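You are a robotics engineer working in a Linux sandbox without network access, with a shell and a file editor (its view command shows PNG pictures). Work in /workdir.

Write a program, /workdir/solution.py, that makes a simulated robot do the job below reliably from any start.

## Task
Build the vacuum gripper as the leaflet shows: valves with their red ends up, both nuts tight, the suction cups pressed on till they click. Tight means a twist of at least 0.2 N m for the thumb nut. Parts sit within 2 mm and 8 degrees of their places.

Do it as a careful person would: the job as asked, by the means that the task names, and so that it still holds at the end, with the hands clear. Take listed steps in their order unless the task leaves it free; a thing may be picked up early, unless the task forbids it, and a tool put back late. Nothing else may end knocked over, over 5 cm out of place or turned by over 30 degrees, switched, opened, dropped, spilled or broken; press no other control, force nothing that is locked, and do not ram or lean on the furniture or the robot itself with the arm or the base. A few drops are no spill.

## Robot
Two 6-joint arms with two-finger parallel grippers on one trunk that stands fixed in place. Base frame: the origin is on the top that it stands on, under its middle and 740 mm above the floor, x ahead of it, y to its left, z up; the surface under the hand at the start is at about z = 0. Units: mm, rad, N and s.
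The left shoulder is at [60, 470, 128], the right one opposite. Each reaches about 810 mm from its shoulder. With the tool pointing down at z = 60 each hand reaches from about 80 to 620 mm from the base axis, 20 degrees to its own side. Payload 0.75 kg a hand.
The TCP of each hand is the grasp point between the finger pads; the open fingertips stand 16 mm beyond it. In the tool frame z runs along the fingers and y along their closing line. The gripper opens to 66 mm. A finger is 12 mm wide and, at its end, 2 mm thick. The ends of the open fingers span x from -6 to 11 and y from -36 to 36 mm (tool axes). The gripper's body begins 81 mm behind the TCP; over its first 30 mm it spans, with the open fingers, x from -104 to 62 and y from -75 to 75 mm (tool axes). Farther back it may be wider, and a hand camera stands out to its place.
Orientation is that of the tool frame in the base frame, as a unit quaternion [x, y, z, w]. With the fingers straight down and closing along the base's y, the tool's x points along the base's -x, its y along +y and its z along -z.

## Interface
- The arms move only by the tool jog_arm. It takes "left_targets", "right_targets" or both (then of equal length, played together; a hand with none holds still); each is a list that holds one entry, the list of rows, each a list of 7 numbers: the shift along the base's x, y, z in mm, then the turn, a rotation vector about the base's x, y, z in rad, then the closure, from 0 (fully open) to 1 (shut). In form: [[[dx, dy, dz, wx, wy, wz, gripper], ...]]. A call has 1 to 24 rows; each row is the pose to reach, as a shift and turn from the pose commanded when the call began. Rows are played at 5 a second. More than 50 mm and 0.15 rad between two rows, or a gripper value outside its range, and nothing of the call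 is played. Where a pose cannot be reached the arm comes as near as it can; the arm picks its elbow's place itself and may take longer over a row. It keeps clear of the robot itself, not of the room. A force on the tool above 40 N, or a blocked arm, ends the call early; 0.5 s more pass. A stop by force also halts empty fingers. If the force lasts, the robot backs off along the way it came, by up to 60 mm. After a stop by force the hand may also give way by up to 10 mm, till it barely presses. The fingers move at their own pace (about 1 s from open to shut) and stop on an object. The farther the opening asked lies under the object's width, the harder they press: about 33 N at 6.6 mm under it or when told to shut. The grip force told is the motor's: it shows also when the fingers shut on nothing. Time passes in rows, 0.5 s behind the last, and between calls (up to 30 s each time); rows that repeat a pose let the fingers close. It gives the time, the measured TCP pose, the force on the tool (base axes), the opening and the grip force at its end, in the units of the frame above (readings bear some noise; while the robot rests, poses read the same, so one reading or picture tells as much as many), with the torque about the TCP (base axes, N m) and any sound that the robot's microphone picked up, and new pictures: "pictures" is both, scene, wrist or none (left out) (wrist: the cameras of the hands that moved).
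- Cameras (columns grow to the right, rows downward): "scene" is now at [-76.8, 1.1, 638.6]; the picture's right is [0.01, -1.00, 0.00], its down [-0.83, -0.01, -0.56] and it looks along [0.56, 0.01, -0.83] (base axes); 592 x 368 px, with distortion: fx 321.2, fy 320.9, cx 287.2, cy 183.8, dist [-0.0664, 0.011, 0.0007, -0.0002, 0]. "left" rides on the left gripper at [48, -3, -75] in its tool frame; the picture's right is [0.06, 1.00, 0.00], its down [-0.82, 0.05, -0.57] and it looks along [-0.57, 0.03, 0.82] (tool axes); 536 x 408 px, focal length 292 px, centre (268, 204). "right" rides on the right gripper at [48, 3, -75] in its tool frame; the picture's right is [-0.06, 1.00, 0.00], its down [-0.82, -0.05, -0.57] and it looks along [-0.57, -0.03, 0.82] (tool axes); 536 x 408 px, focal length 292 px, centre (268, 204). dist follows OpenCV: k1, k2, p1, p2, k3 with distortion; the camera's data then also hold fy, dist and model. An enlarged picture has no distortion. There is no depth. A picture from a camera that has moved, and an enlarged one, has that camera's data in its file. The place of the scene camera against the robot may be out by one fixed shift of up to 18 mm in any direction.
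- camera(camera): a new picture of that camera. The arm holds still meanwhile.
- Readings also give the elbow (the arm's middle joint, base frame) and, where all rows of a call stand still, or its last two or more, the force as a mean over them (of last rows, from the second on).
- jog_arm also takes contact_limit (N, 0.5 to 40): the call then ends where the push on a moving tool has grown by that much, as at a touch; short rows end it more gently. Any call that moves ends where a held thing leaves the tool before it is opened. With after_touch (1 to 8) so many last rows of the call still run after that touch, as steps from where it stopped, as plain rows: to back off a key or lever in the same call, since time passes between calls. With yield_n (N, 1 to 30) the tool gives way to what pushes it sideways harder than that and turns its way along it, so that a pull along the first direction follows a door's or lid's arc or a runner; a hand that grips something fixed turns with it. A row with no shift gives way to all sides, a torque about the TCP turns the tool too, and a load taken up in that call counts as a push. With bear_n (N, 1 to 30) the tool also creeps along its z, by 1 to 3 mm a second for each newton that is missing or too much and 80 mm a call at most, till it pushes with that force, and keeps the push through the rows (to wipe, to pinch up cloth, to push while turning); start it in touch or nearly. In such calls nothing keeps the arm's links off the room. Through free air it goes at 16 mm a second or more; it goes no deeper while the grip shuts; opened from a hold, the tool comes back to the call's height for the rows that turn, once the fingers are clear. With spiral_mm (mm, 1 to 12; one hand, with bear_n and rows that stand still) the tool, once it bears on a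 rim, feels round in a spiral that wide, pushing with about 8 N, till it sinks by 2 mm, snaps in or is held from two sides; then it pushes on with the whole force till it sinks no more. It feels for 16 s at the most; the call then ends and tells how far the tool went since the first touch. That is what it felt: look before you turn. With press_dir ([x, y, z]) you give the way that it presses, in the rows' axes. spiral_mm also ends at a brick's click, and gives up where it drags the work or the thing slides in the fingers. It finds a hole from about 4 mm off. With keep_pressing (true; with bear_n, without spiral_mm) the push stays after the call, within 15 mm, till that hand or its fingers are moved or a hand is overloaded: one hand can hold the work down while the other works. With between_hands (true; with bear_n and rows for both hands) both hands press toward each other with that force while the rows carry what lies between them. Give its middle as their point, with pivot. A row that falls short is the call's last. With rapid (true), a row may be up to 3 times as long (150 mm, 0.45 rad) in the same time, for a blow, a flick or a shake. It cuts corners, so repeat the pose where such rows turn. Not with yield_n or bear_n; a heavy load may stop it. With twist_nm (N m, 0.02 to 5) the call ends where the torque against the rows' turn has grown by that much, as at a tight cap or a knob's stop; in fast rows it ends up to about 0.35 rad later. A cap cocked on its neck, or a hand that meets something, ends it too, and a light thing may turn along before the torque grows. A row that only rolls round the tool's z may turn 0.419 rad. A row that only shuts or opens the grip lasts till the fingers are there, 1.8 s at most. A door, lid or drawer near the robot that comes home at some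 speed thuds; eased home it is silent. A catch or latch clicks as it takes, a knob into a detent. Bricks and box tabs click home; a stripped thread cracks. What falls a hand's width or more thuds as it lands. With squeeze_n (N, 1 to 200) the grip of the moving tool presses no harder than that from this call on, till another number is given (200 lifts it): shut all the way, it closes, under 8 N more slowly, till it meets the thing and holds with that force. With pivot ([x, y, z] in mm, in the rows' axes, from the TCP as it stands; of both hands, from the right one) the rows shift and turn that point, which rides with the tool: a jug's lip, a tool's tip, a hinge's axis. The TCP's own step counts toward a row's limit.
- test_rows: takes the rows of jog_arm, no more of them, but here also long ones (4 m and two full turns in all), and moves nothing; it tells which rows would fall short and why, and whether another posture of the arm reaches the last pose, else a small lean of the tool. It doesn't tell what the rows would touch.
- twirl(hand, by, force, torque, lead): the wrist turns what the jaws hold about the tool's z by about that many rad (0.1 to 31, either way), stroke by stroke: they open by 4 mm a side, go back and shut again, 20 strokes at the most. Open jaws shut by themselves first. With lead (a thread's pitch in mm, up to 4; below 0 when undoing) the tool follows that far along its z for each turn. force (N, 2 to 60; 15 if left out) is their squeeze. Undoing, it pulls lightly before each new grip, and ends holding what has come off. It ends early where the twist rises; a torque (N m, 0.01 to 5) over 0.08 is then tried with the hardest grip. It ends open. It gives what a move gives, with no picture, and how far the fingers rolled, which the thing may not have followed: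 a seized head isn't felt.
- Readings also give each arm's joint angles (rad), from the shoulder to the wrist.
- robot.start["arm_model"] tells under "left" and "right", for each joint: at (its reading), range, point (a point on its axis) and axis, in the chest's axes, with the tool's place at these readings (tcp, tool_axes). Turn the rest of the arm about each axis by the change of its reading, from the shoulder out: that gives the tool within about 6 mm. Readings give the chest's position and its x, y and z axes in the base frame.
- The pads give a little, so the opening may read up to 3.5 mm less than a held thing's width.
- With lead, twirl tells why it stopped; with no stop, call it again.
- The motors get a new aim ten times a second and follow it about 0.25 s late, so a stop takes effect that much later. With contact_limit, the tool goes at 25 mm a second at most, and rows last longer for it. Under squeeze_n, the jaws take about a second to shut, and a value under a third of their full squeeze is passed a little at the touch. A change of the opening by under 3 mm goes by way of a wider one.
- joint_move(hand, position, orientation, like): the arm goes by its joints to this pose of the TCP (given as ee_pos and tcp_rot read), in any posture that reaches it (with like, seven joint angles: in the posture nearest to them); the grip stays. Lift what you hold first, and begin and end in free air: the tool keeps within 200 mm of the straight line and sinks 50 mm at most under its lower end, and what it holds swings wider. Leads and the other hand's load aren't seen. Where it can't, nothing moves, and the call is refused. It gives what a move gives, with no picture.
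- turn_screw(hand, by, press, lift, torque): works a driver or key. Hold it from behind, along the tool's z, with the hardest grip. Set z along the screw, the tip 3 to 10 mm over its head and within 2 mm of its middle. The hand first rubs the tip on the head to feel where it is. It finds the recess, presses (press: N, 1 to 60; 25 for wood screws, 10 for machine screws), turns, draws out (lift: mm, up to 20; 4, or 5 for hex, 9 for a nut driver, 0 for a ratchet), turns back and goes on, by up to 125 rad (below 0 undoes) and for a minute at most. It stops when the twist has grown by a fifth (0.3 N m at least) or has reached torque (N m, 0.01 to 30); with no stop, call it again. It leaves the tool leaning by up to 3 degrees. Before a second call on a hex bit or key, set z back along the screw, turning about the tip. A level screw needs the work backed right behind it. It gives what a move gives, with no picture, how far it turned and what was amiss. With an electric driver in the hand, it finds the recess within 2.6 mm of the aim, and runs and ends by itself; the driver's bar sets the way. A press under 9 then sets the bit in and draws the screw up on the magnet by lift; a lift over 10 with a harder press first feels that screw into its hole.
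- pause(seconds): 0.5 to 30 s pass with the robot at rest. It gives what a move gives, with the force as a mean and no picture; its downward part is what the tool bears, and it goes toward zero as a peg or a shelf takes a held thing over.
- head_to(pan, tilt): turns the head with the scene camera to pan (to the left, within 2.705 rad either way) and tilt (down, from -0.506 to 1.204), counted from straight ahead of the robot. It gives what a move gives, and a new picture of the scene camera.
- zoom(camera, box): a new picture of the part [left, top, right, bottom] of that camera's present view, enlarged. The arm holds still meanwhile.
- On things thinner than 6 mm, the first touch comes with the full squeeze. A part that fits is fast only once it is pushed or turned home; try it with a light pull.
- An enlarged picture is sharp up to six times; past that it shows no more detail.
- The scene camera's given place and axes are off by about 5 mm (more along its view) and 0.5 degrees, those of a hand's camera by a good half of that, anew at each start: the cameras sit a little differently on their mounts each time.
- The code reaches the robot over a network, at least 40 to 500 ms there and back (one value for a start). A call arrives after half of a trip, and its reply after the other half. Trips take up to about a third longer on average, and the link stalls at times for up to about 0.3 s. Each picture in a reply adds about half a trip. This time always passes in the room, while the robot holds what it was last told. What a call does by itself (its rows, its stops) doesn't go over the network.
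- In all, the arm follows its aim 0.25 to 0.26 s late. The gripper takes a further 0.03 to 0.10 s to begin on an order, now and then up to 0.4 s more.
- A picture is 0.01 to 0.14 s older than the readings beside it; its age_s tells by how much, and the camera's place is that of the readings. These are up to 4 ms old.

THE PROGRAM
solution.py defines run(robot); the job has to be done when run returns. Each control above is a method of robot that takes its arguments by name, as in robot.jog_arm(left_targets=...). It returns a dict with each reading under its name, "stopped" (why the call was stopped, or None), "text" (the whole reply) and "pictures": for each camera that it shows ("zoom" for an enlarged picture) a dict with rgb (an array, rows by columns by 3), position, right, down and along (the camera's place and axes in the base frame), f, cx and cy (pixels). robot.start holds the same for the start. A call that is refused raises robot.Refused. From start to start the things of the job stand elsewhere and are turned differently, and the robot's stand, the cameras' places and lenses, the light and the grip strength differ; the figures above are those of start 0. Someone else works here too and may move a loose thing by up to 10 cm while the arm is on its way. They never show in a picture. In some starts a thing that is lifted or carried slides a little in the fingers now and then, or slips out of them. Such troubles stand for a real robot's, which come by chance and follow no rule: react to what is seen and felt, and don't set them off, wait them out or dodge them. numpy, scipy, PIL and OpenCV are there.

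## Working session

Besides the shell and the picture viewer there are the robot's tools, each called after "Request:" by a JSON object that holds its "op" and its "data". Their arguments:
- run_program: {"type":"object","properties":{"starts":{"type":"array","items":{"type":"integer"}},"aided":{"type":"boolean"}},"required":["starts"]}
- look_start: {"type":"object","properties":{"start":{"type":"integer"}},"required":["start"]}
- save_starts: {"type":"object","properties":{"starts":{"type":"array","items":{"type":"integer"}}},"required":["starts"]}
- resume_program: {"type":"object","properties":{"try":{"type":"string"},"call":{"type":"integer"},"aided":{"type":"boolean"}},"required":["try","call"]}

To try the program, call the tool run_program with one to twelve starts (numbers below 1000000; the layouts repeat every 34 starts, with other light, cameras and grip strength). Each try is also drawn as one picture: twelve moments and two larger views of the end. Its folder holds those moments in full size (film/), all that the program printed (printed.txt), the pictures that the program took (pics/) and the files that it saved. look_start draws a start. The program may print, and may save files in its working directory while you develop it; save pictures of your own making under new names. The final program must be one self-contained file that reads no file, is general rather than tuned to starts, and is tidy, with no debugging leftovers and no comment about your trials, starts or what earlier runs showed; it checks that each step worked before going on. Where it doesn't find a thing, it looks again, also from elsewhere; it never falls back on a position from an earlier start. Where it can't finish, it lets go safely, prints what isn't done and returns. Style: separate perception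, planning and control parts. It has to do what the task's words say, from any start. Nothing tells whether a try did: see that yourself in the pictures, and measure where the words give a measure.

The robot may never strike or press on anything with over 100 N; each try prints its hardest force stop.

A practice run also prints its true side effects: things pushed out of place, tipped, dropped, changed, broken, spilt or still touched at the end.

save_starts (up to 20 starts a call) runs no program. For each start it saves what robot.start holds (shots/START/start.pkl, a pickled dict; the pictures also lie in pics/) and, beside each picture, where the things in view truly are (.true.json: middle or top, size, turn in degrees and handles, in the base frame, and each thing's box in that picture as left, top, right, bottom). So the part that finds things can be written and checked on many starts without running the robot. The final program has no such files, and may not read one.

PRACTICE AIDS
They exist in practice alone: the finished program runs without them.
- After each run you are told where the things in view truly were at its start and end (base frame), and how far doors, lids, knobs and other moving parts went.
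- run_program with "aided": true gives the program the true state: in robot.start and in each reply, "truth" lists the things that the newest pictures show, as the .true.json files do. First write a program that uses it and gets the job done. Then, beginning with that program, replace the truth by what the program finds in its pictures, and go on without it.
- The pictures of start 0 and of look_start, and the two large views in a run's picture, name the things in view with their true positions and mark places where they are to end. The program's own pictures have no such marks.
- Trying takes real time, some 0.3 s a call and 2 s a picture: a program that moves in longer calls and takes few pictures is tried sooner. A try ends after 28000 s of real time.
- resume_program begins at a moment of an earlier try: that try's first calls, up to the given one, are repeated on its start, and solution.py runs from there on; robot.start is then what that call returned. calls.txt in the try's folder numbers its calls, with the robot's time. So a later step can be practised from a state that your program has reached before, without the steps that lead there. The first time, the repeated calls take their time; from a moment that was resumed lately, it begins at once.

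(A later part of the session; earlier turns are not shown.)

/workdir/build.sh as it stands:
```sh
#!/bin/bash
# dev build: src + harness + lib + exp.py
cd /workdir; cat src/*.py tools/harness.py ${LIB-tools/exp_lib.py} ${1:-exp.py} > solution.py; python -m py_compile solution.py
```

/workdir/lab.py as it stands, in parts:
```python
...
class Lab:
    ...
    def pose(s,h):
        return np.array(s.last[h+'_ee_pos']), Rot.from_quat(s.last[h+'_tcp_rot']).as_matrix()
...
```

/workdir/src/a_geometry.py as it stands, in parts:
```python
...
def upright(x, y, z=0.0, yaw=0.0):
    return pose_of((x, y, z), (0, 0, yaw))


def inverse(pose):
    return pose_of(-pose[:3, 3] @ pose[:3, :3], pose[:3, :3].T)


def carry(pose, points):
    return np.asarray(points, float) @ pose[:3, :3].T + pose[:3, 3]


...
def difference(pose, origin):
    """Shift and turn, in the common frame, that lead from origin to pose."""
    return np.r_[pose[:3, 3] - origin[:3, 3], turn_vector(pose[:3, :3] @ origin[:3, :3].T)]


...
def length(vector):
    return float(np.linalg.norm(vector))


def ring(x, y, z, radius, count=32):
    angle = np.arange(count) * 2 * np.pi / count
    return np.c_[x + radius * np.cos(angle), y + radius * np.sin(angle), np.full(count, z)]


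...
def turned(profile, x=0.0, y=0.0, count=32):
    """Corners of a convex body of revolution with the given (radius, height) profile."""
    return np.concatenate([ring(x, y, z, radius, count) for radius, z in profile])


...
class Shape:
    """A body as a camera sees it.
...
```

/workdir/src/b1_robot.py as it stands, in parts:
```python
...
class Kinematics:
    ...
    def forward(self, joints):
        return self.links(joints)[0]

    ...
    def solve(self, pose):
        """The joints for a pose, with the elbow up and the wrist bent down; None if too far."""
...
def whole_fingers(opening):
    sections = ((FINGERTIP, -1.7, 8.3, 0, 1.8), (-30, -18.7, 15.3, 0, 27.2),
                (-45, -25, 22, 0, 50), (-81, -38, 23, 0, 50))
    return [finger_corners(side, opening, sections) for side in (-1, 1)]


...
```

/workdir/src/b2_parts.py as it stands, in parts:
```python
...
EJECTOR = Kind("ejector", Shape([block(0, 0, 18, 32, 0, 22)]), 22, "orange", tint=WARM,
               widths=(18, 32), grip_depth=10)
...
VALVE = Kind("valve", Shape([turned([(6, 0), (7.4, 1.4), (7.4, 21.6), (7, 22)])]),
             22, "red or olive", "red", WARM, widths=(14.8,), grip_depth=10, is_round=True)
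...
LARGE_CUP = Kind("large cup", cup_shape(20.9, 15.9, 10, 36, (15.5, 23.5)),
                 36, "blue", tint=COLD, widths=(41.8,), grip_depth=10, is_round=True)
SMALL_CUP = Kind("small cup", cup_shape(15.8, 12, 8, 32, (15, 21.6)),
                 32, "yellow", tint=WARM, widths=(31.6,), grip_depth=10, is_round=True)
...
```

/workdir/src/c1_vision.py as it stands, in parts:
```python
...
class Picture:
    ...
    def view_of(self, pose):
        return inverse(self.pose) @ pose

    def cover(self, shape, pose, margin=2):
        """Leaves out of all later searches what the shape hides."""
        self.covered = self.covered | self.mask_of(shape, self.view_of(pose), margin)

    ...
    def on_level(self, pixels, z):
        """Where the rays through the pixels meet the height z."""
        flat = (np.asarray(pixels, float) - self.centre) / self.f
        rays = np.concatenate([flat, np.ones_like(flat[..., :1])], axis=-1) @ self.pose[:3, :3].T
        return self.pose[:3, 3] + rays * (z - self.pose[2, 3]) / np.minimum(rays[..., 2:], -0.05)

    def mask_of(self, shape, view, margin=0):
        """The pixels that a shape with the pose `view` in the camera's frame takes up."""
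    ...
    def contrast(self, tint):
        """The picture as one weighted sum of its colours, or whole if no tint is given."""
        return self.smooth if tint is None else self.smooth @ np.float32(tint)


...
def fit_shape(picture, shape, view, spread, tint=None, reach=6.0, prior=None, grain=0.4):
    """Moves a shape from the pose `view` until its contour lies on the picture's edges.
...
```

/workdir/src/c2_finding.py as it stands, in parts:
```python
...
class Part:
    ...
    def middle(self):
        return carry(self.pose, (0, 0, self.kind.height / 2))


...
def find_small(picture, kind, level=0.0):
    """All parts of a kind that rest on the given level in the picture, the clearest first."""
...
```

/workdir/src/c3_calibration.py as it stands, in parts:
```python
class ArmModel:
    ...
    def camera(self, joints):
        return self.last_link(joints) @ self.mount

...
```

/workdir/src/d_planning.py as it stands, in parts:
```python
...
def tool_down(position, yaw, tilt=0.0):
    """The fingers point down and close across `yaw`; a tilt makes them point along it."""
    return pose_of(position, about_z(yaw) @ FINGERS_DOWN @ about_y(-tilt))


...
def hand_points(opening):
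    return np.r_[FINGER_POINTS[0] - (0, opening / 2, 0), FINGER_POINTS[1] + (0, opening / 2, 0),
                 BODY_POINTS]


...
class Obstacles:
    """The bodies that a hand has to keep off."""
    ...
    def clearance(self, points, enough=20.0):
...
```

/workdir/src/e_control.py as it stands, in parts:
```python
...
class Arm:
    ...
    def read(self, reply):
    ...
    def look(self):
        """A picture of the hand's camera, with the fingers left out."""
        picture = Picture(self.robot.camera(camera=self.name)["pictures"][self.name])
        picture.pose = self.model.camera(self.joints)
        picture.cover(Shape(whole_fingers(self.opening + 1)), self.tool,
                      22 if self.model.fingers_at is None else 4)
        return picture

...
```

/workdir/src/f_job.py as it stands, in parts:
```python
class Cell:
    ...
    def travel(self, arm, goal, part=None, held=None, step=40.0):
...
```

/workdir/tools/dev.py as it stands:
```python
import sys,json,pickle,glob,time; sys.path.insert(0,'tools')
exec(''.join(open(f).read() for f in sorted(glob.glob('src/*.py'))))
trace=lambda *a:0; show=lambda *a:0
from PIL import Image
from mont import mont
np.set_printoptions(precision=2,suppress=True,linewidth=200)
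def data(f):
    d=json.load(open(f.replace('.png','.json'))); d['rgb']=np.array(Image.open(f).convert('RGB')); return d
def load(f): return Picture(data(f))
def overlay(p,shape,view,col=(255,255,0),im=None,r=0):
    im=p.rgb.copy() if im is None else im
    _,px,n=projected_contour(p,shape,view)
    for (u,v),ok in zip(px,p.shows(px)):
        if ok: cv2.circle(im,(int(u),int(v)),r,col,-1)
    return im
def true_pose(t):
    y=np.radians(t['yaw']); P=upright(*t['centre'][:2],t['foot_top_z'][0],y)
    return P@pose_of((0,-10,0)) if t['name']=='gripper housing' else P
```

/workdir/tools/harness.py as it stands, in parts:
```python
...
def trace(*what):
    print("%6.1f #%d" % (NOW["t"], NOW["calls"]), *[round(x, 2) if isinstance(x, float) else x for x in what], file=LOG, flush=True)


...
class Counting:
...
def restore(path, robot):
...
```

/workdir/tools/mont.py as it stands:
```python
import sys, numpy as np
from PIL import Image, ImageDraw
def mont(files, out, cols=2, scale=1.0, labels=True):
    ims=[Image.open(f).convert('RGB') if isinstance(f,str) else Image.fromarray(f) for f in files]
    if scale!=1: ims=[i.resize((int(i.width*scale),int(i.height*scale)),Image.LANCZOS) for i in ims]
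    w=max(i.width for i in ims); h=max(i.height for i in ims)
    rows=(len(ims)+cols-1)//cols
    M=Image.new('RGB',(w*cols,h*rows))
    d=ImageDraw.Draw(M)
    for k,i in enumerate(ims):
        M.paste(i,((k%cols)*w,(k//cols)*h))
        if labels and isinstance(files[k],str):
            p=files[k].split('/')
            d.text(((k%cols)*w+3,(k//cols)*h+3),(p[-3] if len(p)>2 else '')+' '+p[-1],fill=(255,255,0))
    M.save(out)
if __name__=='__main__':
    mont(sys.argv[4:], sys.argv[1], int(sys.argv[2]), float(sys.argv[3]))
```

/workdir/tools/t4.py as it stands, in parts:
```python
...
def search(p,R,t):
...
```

View /workdir/v/a.png

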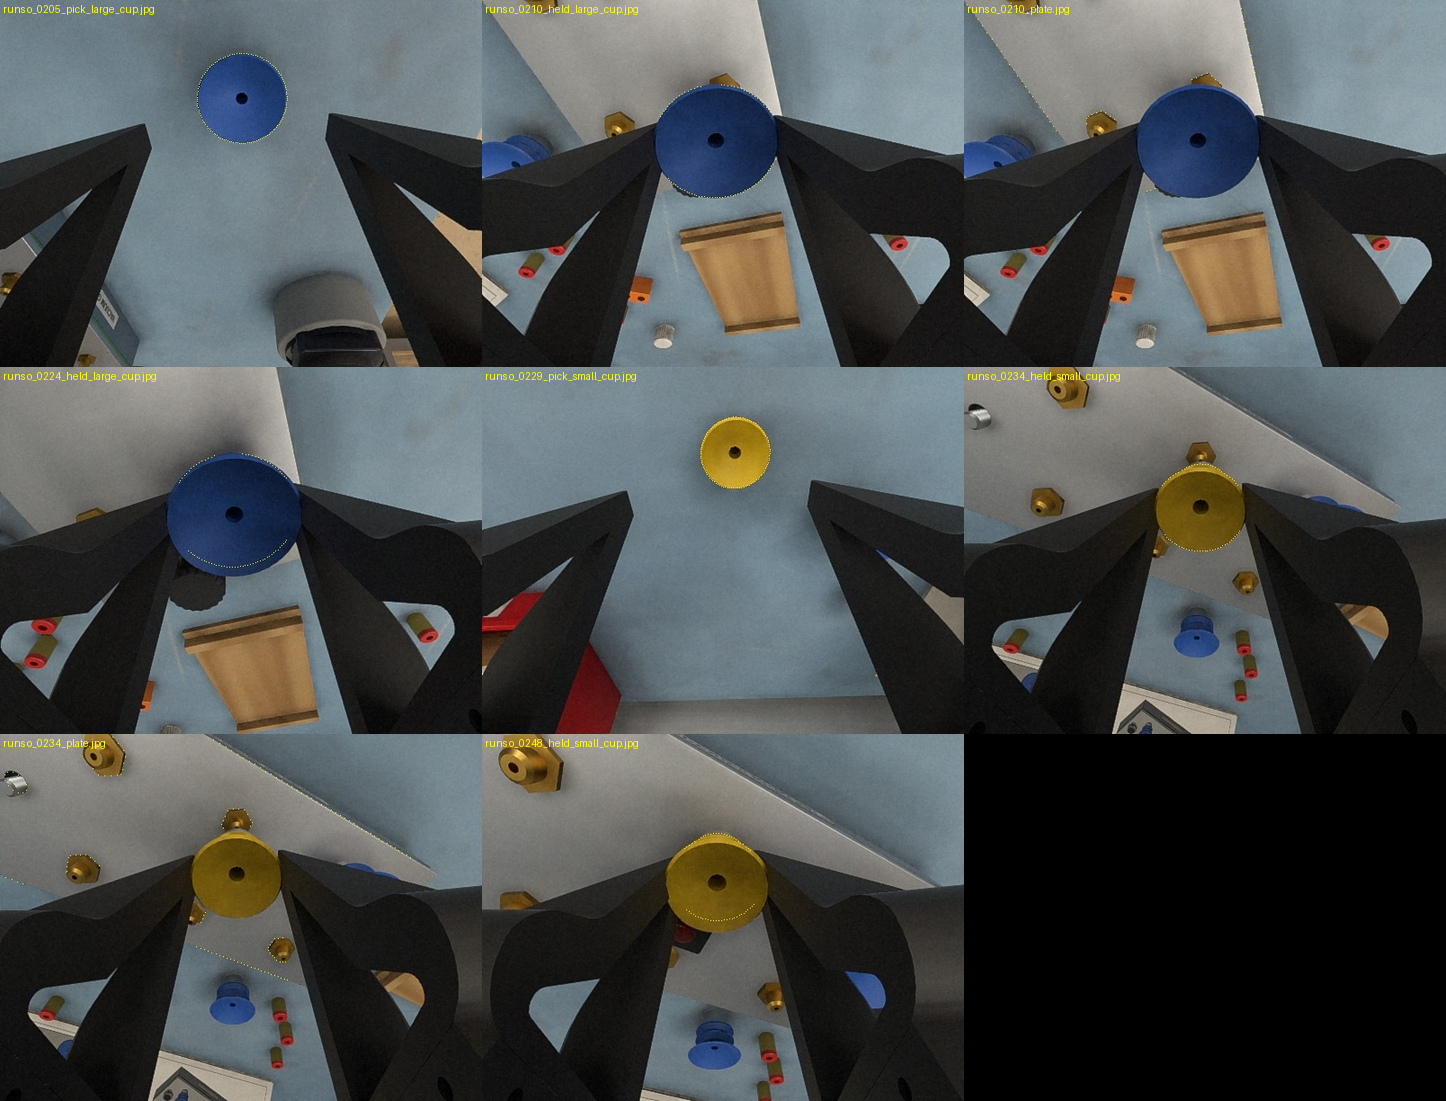

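```bash
cd /workdir
ls runs/008_start1 runs/008_start6 | grep -E "o_.*(ejec|filt|valve)" | tr '\n' ' '; python - <<'EOF'
from PIL import Image
import glob,sys
sys.path.insert(0,'tools'); from mont import mont
import numpy as np
fs=sorted(glob.glob('runs/008_start1/o_*ejector*'))[:2]+sorted(glob.glob('runs/008_start1/o_*filter*'))[:2]+sorted(glob.glob('runs/008_start1/o_*valve*'))[:2]
print(fs)
mont([np.array(Image.open(f).crop((178,40,358,220)).resize((450,450),Image.LANCZOS)) for f in fs],'v/a.png',3)
EOF
```

```text
o_0032_pick_ejector.jpg o_0040_held_ejector.jpg o_0043_held_ejector.jpg o_0054_pick_filter.jpg o_0059_held_filter.jpg o_0061_held_filter.jpg o_0070_pick_valve.jpg o_0075_held_valve.jpg o_0078_held_valve.jpg o_0087_pick_valve.jpg o_0092_held_valve.jpg o_0095_held_valve.jpg o_0106_pick_valve.jpg o_0113_held_valve.jpg o_0116_held_valve.jpg o_0031_pick_ejector.jpg o_0036_held_ejector.jpg o_0040_held_ejector.jpg o_0052_pick_filter.jpg o_0057_held_filter.jpg o_0062_held_filter.jpg ['runs/008_start1/o_0032_pick_ejector.jpg', 'runs/008_start1/o_0040_held_ejector.jpg', 'runs/008_start1/o_0054_pick_filter.jpg', 'runs/008_start1/o_0059_held_filter.jpg', 'runs/008_start1/o_0070_pick_valve.jpg', 'runs/008_start1/o_0075_held_valve.jpg']
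```

View /workdir/v/a.png

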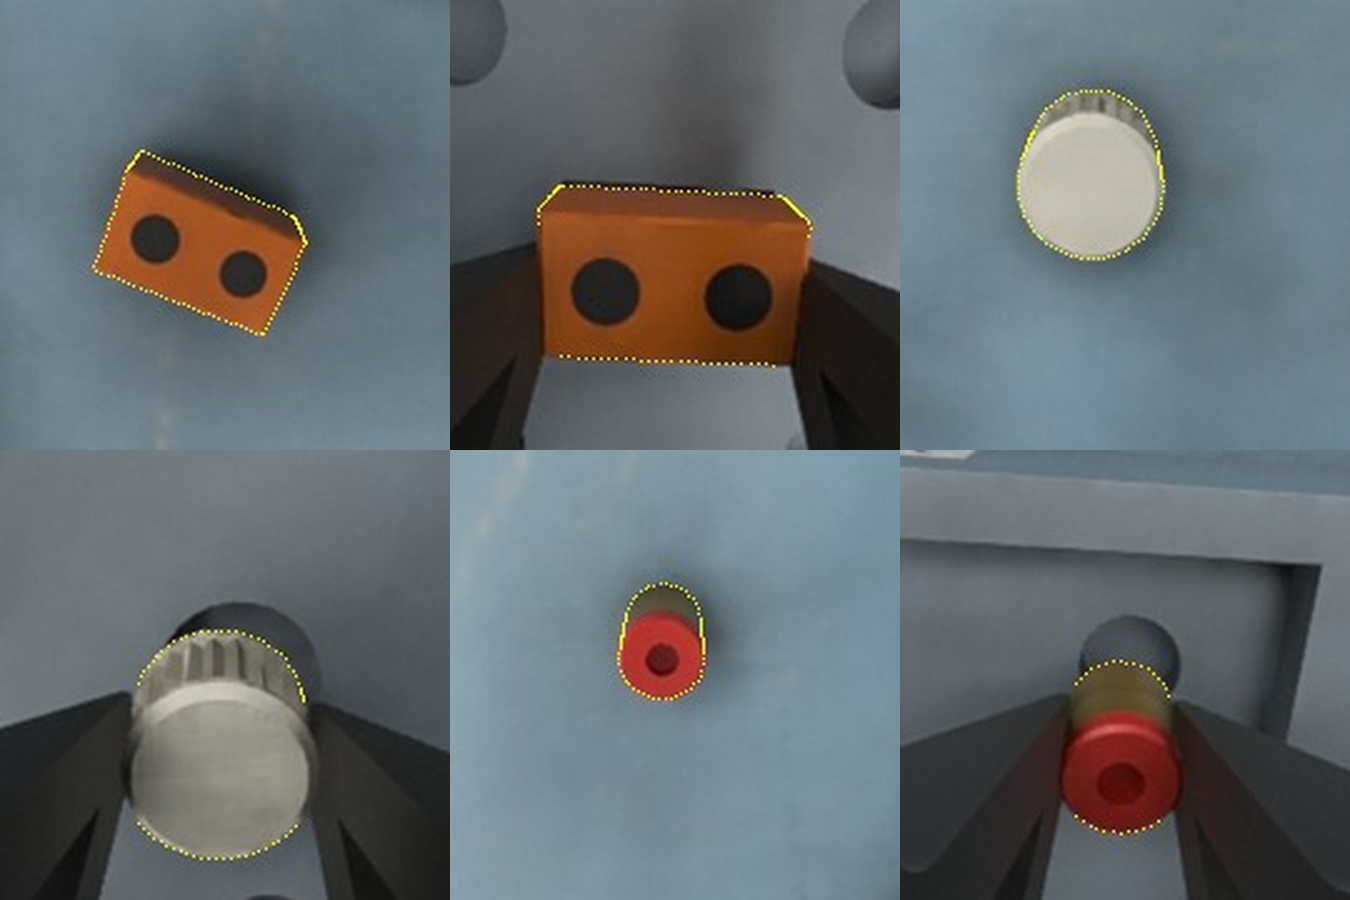

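```bash
cd /workdir && cat > tools/dims2.py <<'EOF'
import os; os.chdir('/workdir')
exec(open('tools/dev.py').read())
os.chdir('/tmp'); exec(open('/workdir/tools/harness.py').read()); os.chdir('/workdir')
def hand_pictures(run, cell):
    for f in sorted(glob.glob(f'runs/{run}/pics/*.png')):
        name=f.split('_')[-1][:-4]
        if name not in cell.arms: continue
        p=load(f); m=cell.arms[name].model
        j=m.kinematics.solve(p.read_pose@inverse(m.read_mount))
        if j is None: continue
        p.pose=m.camera(j); yield f,p,m.tool(j)
if __name__=='__main__':
  out=[]
  for run,st in (('008_start1','008_start1'),('008_start6','008_start6'),('019_start1','008_start1')):
    cell=restore(f"runs/{st}/state_29.pkl",None)
    for f,p,tool in hand_pictures(run,cell):
        if tool[2,3]>100: continue
        p.cover(Shape(whole_fingers(66)),tool,4)
        for kind in (EJECTOR,VALVE,LARGE_CUP,SMALL_CUP):
            for part in find_small(p,kind):
                if length(part.middle[:2]-tool[:2,3])<45 and part.score>.7:
                    fit=fit_shape(p,kind.shape,p.view_of(part.pose),np.array([3,3,1,1e-4,1e-4,.2]),kind.tint,5)
                    P=p.pose@fit.view
                    # dark spots on top
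                    m=p.mask_of(kind.shape,fit.view); m=cv2.erode(m,np.ones((7,7)))
                    g=p.contrast(kind.tint); top=np.percentile(g[m>0],70)
                    n,lab,stt,c=cv2.connectedComponentsWithStats(((g<(top+g[m>0].min())/2)&(m>0)).astype(np.uint8))
                    eye=inverse(fit.view)[:3,3]
                    res=[]
                    for k in range(1,n):
                        if stt[k,4]<25: continue
                        a=carry(inverse(P),p.on_level(c[k]+.5,P[2,3]+kind.height))
                        d=(a-eye)/(eye[2]-a[2]); t=-(a[:2]@d[:2])/(d[:2]@d[:2])
                        res.append((a[:2].round(1).tolist(),'r',round(np.sqrt(stt[k,4]/np.pi/ (eye-a)[2]*length(eye-a))*carry(fit.view,a)[2]**1.5/length(eye-a)**.5/p.f,2),'depth',round(t,1)))
                    print(f[-22:],kind.name,P[2,3].round(1),fit.matched,fit.visible,res)
EOF
python tools/dims2.py
```

```text
art1/pics/064_left.png ejector 1.6 81 144 [([-10.1, -1.3], 'r', np.float64(2.34), 'depth', np.float64(84.3)), ([-0.1, -8.1], 'r', np.float64(4.17), 'depth', np.float64(-6.6)), ([0.0, 8.4], 'r', np.float64(4.16), 'depth', np.float64(-16.3))]
art1/pics/087_left.png valve -0.6 63 86 [([-2.0, 8.6], 'r', np.float64(3.0), 'depth', np.float64(31.1)), ([0.1, -0.1], 'r', np.float64(1.88), 'depth', np.float64(-0.3))]
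art1/pics/093_left.png valve 0.1 8 86 [([-5.3, 2.3], 'r', np.float64(4.3), 'depth', np.float64(8.5))]
art1/pics/101_left.png valve 0.1 31 86 [([-12.0, -1.2], 'r', np.float64(2.98), 'depth', np.float64(27.7))]
art1/pics/104_left.png valve 0.1 37 86 [([-9.8, -0.2], 'r', np.float64(2.85), 'depth', np.float64(31.1))]
art1/pics/107_left.png valve -0.3 62 86 [([-3.9, 8.2], 'r', np.float64(2.97), 'depth', np.float64(31.5)), ([-0.3, -0.0], 'r', np.float64(2.15), 'depth', np.float64(0.3))]
art1/pics/120_left.png valve -0.1 33 86 [([-11.9, -0.3], 'r', np.float64(2.75), 'depth', np.float64(28.6))]
art1/pics/123_left.png valve -0.0 40 86 [([-9.8, -0.7], 'r', np.float64(2.66), 'depth', np.float64(31.7)), ([-0.7, -0.2], 'r', np.float64(2.19), 'depth', np.float64(1.9))]
rt1/pics/128_right.png valve 0.3 61 86 [([9.0, -1.1], 'r', np.float64(3.4), 'depth', np.float64(28.5)), ([-0.1, -0.0], 'r', np.float64(2.37), 'depth', np.float64(-0.1))]
rt1/pics/144_right.png valve -0.2 38 86 [([-11.1, 1.6], 'r', np.float64(2.94), 'depth', np.float64(29.1))]
rt1/pics/147_right.png valve 0.0 40 86 [([-9.4, 1.4], 'r', np.float64(2.46), 'depth', np.float64(34.4)), ([-0.8, 0.2], 'r', np.float64(2.29), 'depth', np.float64(2.4))]
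art6/pics/062_left.png ejector -2.1 64 144 [([13.2, 1.5], 'r', np.float64(5.76), 'depth', np.float64(36.2)), ([0.1, 10.2], 'r', np.float64(4.55), 'depth', np.float64(-0.8)), ([0.3, -7.7], 'r', np.float64(4.49), 'depth', np.float64(-4.0))]
rt1/pics/247_right.png large cup 0.3 131 131 [([0.1, -2.5], 'r', np.float64(2.39), 'depth', np.float64(7.9))]
rt1/pics/257_right.png large cup 0.1 19 131 [([-9.1, 4.7], 'r', np.float64(3.6), 'depth', np.float64(-3.4))]
rt1/pics/260_right.png large cup -0.1 4 131 [([16.2, -9.8], 'r', np.float64(1.39), 'depth', np.float64(-8.8)), ([-11.8, 1.7], 'r', np.float64(3.56), 'depth', np.float64(3.0))]
rt1/pics/263_right.png large cup 0.0 21 131 [([-8.5, 3.6], 'r', np.float64(3.41), 'depth', np.float64(-2.3))]
rt1/pics/266_right.png large cup 0.1 19 133 [([-9.6, 4.5], 'r', np.float64(3.56), 'depth', np.float64(-2.5))]
rt1/pics/267_right.png large cup 0.1 18 133 [([-9.7, 4.4], 'r', np.float64(3.52), 'depth', np.float64(-2.4))]
rt1/pics/270_right.png large cup -0.0 2 131 [([-10.7, -12.4], 'r', np.float64(5.61), 'depth', np.float64(47.3)), ([9.1, 6.7], 'r', np.float64(2.75), 'depth', np.float64(-24.2))]
rt1/pics/273_right.png small cup 1.3 99 99 [([-1.7, -0.1], 'r', np.float64(2.53), 'depth', np.float64(6.5))]
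rt1/pics/282_right.png small cup -0.1 22 101 [([-2.9, 7.7], 'r', np.float64(3.9), 'depth', np.float64(-1.8))]
rt1/pics/285_right.png small cup -0.1 20 101 [([-3.0, 6.7], 'r', np.float64(3.76), 'depth', np.float64(-0.7))]
rt1/pics/289_right.png small cup -0.1 21 101 [([-2.8, 6.5], 'r', np.float64(3.8), 'depth', np.float64(-0.9))]
rt1/pics/292_right.png small cup -0.1 23 103 [([4.0, -6.5], 'r', np.float64(3.62), 'depth', np.float64(-1.3))]
rt1/pics/293_right.png small cup -0.0 23 103 [([4.0, -6.3], 'r', np.float64(3.6), 'depth', np.float64(-1.6))]
rt1/pics/296_right.png small cup -0.2 17 104 [([-12.1, 1.4], 'r', np.float64(3.76), 'depth', np.float64(23.1))]
```

```bash
cd /workdir && cat > exp.py <<'EOF'

def run(robot):
    robot = Counting(robot)
    cell = restore("/workdir/runs/008_start1/state_29.pkl", robot)
    arm = cell.arms["left"]
    kin = arm.kinematics
    cell.travel(arm, tool_down((200, 150, 120), -1.2))
    base = kin.forward(arm.joints)
    import re
    for bearing in (0.0, 0.8):
      for roll in (0, 1.57, 3.0, -1.57):
        for z in (60, 160):
            # roll 0: camera side toward the post
            ds = list(range(230, 37, -8))[:24]
            rows = [[*map(float, difference(tool_down((d * np.cos(bearing), d * np.sin(bearing), z), bearing - roll), base)), 0.5] for d in ds]
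            try:
                t = robot._robot.test_rows(left_targets=[rows])["text"]
            except robot.Refused as e:
                t = "refused " + str(e)
            m = re.search(r"rows? (\d+)", t)
            room = Obstacles(cell.fixtures, []).clearance(carry(tool_down((ds[int(m.group(1)) - 1] * np.cos(bearing), ds[int(m.group(1)) - 1] * np.sin(bearing), z), bearing - roll), hand_points(33)), 80) if m else None
            trace(bearing, roll, z, ds[int(m.group(1)) - 1] if m else None, room, t[:170])
    cell.travel(arm, tool_down((260, 120, 170), 0.45 + np.pi, 0.5))
    arm.look()
    cell.travel(arm, tool_down((150, 230, 170), 1.0 + np.pi, 0.5))
    arm.look()
EOF
./build.sh
```

```text
(no output)
```

Request:
{"op": "resume_program", "data": {"try": "008_start1", "call": 29, "aided": true}}

```text
start 1: the program ran to its end; ended at 79 s after 21 calls; force stops 0; side effects: none; picture: runs/020_start1/film.png
truly, at the start (base frame, mm): gripper housing middle [290.0, -40.0, 24.0], turned -90.0 degrees; check valve middle [139.0, 215.0, 11.0], turned -73.0 degrees; check valve middle [493.0, 141.0, 11.0], turned 61.0 degrees; check valve middle [457.0, 253.0, 11.0], turned -97.0 degrees; check valve middle [441.0, 121.0, 11.0], turned -138.0 degrees; check valve middle [513.0, -124.0, 11.0], turned 161.0 degrees; check valve middle [406.0, 90.0, 11.0], turned 14.0 degrees; filter cartridge middle [430.0, 321.0, 11.0], turned -108.0 degrees; ejector cartridge middle [412.0, 212.0, 11.0], turned 55.0 degrees; fiber gasket middle [291.0, 255.0, 16.0], turned -94.0 degrees; cup plate middle [344.0, -346.0, 26.0], turned -96.0 degrees; thumb nut middle [456.0, -36.0, 10.0], turned -131.0 degrees; thumb nut middle [130.0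, -45.0, 10.0], turned -171.0 degrees; large suction cup middle [400.0, 33.0, 18.0], turned 171.0 degrees; large suction cup middle [140.0, -262.0, 18.0], turned 141.0 degrees; large suction cup middle [429.0, -164.0, 18.0], turned 86.0 degrees
truly, at the end (base frame, mm): gripper housing middle [290.0, -40.0, 24.0], turned -90.0 degrees; check valve middle [139.0, 215.0, 11.0], turned -73.0 degrees; check valve middle [493.0, 141.0, 11.0], turned 61.0 degrees; check valve middle [457.0, 253.0, 11.0], turned -97.0 degrees; check valve middle [441.0, 121.0, 11.0], turned -138.0 degrees; check valve middle [513.0, -124.0, 11.0], turned 161.0 degrees; check valve middle [406.0, 90.0, 11.0], turned 14.0 degrees; filter cartridge middle [430.0, 321.0, 11.0], turned -108.0 degrees; ejector cartridge middle [412.0, 212.0, 11.0], turned 55.0 degrees; fiber gasket middle [291.0, 255.0, 16.0], turned -94.0 degrees; cup plate middle [344.0, -346.0, 26.0], turned -96.0 degrees; thumb nut middle [456.0, -36.0, 10.0], turned -131.0 degrees; thumb nut middle [130.0, -45.0, 10.0], turned -171.0 degrees; large suction cup middle [400.0, 33.0, 18.0], turned 171.0 degrees; large suction cup middle [140.0, -262.0, 18.0], turned 141.0 degrees; large suction cup middle [429.0, -164.0, 18.0], turned 86.0 degrees
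```

```bash
cd /workdir && cut -c12-260 runs/020_start1/log.txt; ls runs/020_start1/pics
```

```text
0.0 0 60 62 -26.86 left hand would fall short: row 22, 23, 24 (row 22: the arm would meet the robot's body; short by 6.0 mm and 0.0 rad; no clear posture reaches the last pose from here)
0.0 0 160 None None every row is in reach
0.0 1.57 60 86 -11.8 left hand would fall short: row 19, 20, 21, 22, 23, 24 (row 19: the arm would meet the robot's body; short by 4.0 mm and 0.0 rad; no clear posture reaches the last pose f
0.0 1.57 160 None None every row is in reach
0.0 3.0 60 102 -27.59 left hand would fall short: row 17, 18, 19, 20, 21, 22, 23, 24 (row 17: the arm would meet the robot's body; short by 4.0 mm and 0.0 rad; no clear posture reaches the las
0.0 3.0 160 62 -30.61 left hand would fall short: row 22, 23, 24 (row 22: the arm would meet the robot's body; short by 11.0 mm and 0.0 rad; no clear posture reaches the last pose from here; i
0.0 -1.57 60 86 -11.8 left hand would fall short: row 19, 20, 21, 22, 23, 24 (row 19: the arm would meet the robot's body; short by 7.0 mm and 0.017 rad; no clear posture reaches the last pose
0.0 -1.57 160 86 -5.37 left hand would fall short: row 19, 20, 21, 22, 23, 24 (row 19: joint 6 at its end (1 is at the shoulder); short by 8.0 mm and 0.0 rad; no clear posture reaches the last 
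0.8 0 60 62 -26.38 left hand would fall short: row 22, 23, 24 (row 22: the arm would meet the robot's body; short by 10.0 mm and 0.0 rad; no clear posture reaches the last pose from here)
0.8 0 160 None None every row is in reach
0.8 1.57 60 86 -16.28 left hand would fall short: row 19, 20, 21, 22, 23, 24 (row 19: the arm would meet the robot's body; short by 5.0 mm and 0.0 rad; no clear posture reaches the last pose f
0.8 1.57 160 46 -31.62 left hand would fall short: row 24 (row 24: the arm would meet the robot's body; short by 9.0 mm and 0.0 rad; no clear posture reaches the last pose from here; it does wi
0.8 3.0 60 102 -30.04 left hand would fall short: row 17, 18, 19, 20, 21, 22, 23, 24 (row 17: the arm would meet the robot's body; short by 5.0 mm and 0.0 rad; no clear posture reaches the las
0.8 3.0 160 None None every row is in reach
0.8 -1.57 60 86 -16.27 left hand would fall short: row 19, 20, 21, 22, 23, 24 (row 19: the arm would meet the robot's body; short by 5.0 mm and 0.0 rad; no clear posture reaches the last pose f
0.8 -1.57 160 46 -27.3 left hand would fall short: row 24 (row 24: the arm would meet the robot's body; short by 9.0 mm and 0.0 rad; no clear posture reaches the last pose from here; it does wi
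060_left.json
060_left.png
062_left.json
062_left.png
```

```bash
cd /workdir && python tools/mont.py v/a.png 2 1.0 runs/020_start1/pics/*left.png; python - <<'EOF'
from PIL import Image
im=Image.open('/workdir/runs/020_start1/film.png'); print(im.size)
EOF
```

```text
(1280, 1000)
```

View /workdir/v/a.png

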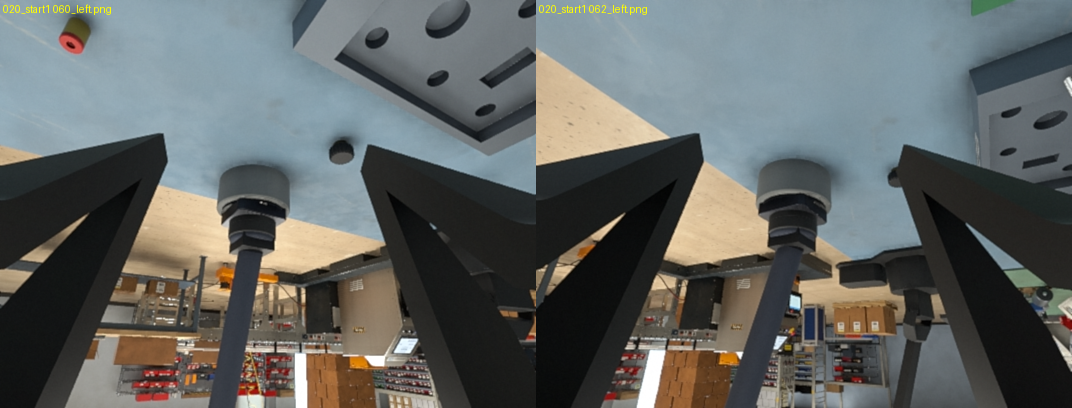

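```bash
cd /workdir && cat > /tmp/t.py <<'EOF'
__name__='x'
exec(open('/workdir/tools/dims2.py').read())
cell=restore("runs/008_start1/state_29.pkl",None)
post=Shape([turned([(46,0),(46,45)]), turned([(38,45),(38,70)]), turned([(30,70),(30,135)]), np.r_[ring(0,0,135,17),ring(-110,0,620,17)]])
ims=[]
for f,p,tool in hand_pictures('020_start1',cell):
    p.covered[:]=0
    im=overlay(p,post,p.view_of(upright(-2,0)))
    ims.append(cv2.resize(im[140:408,150:380],None,fx=2.4,fy=2.4,interpolation=cv2.INTER_NEAREST))
mont(ims,'v/a.png',2)
EOF
python /tmp/t.py
```

```text
(no output)
```

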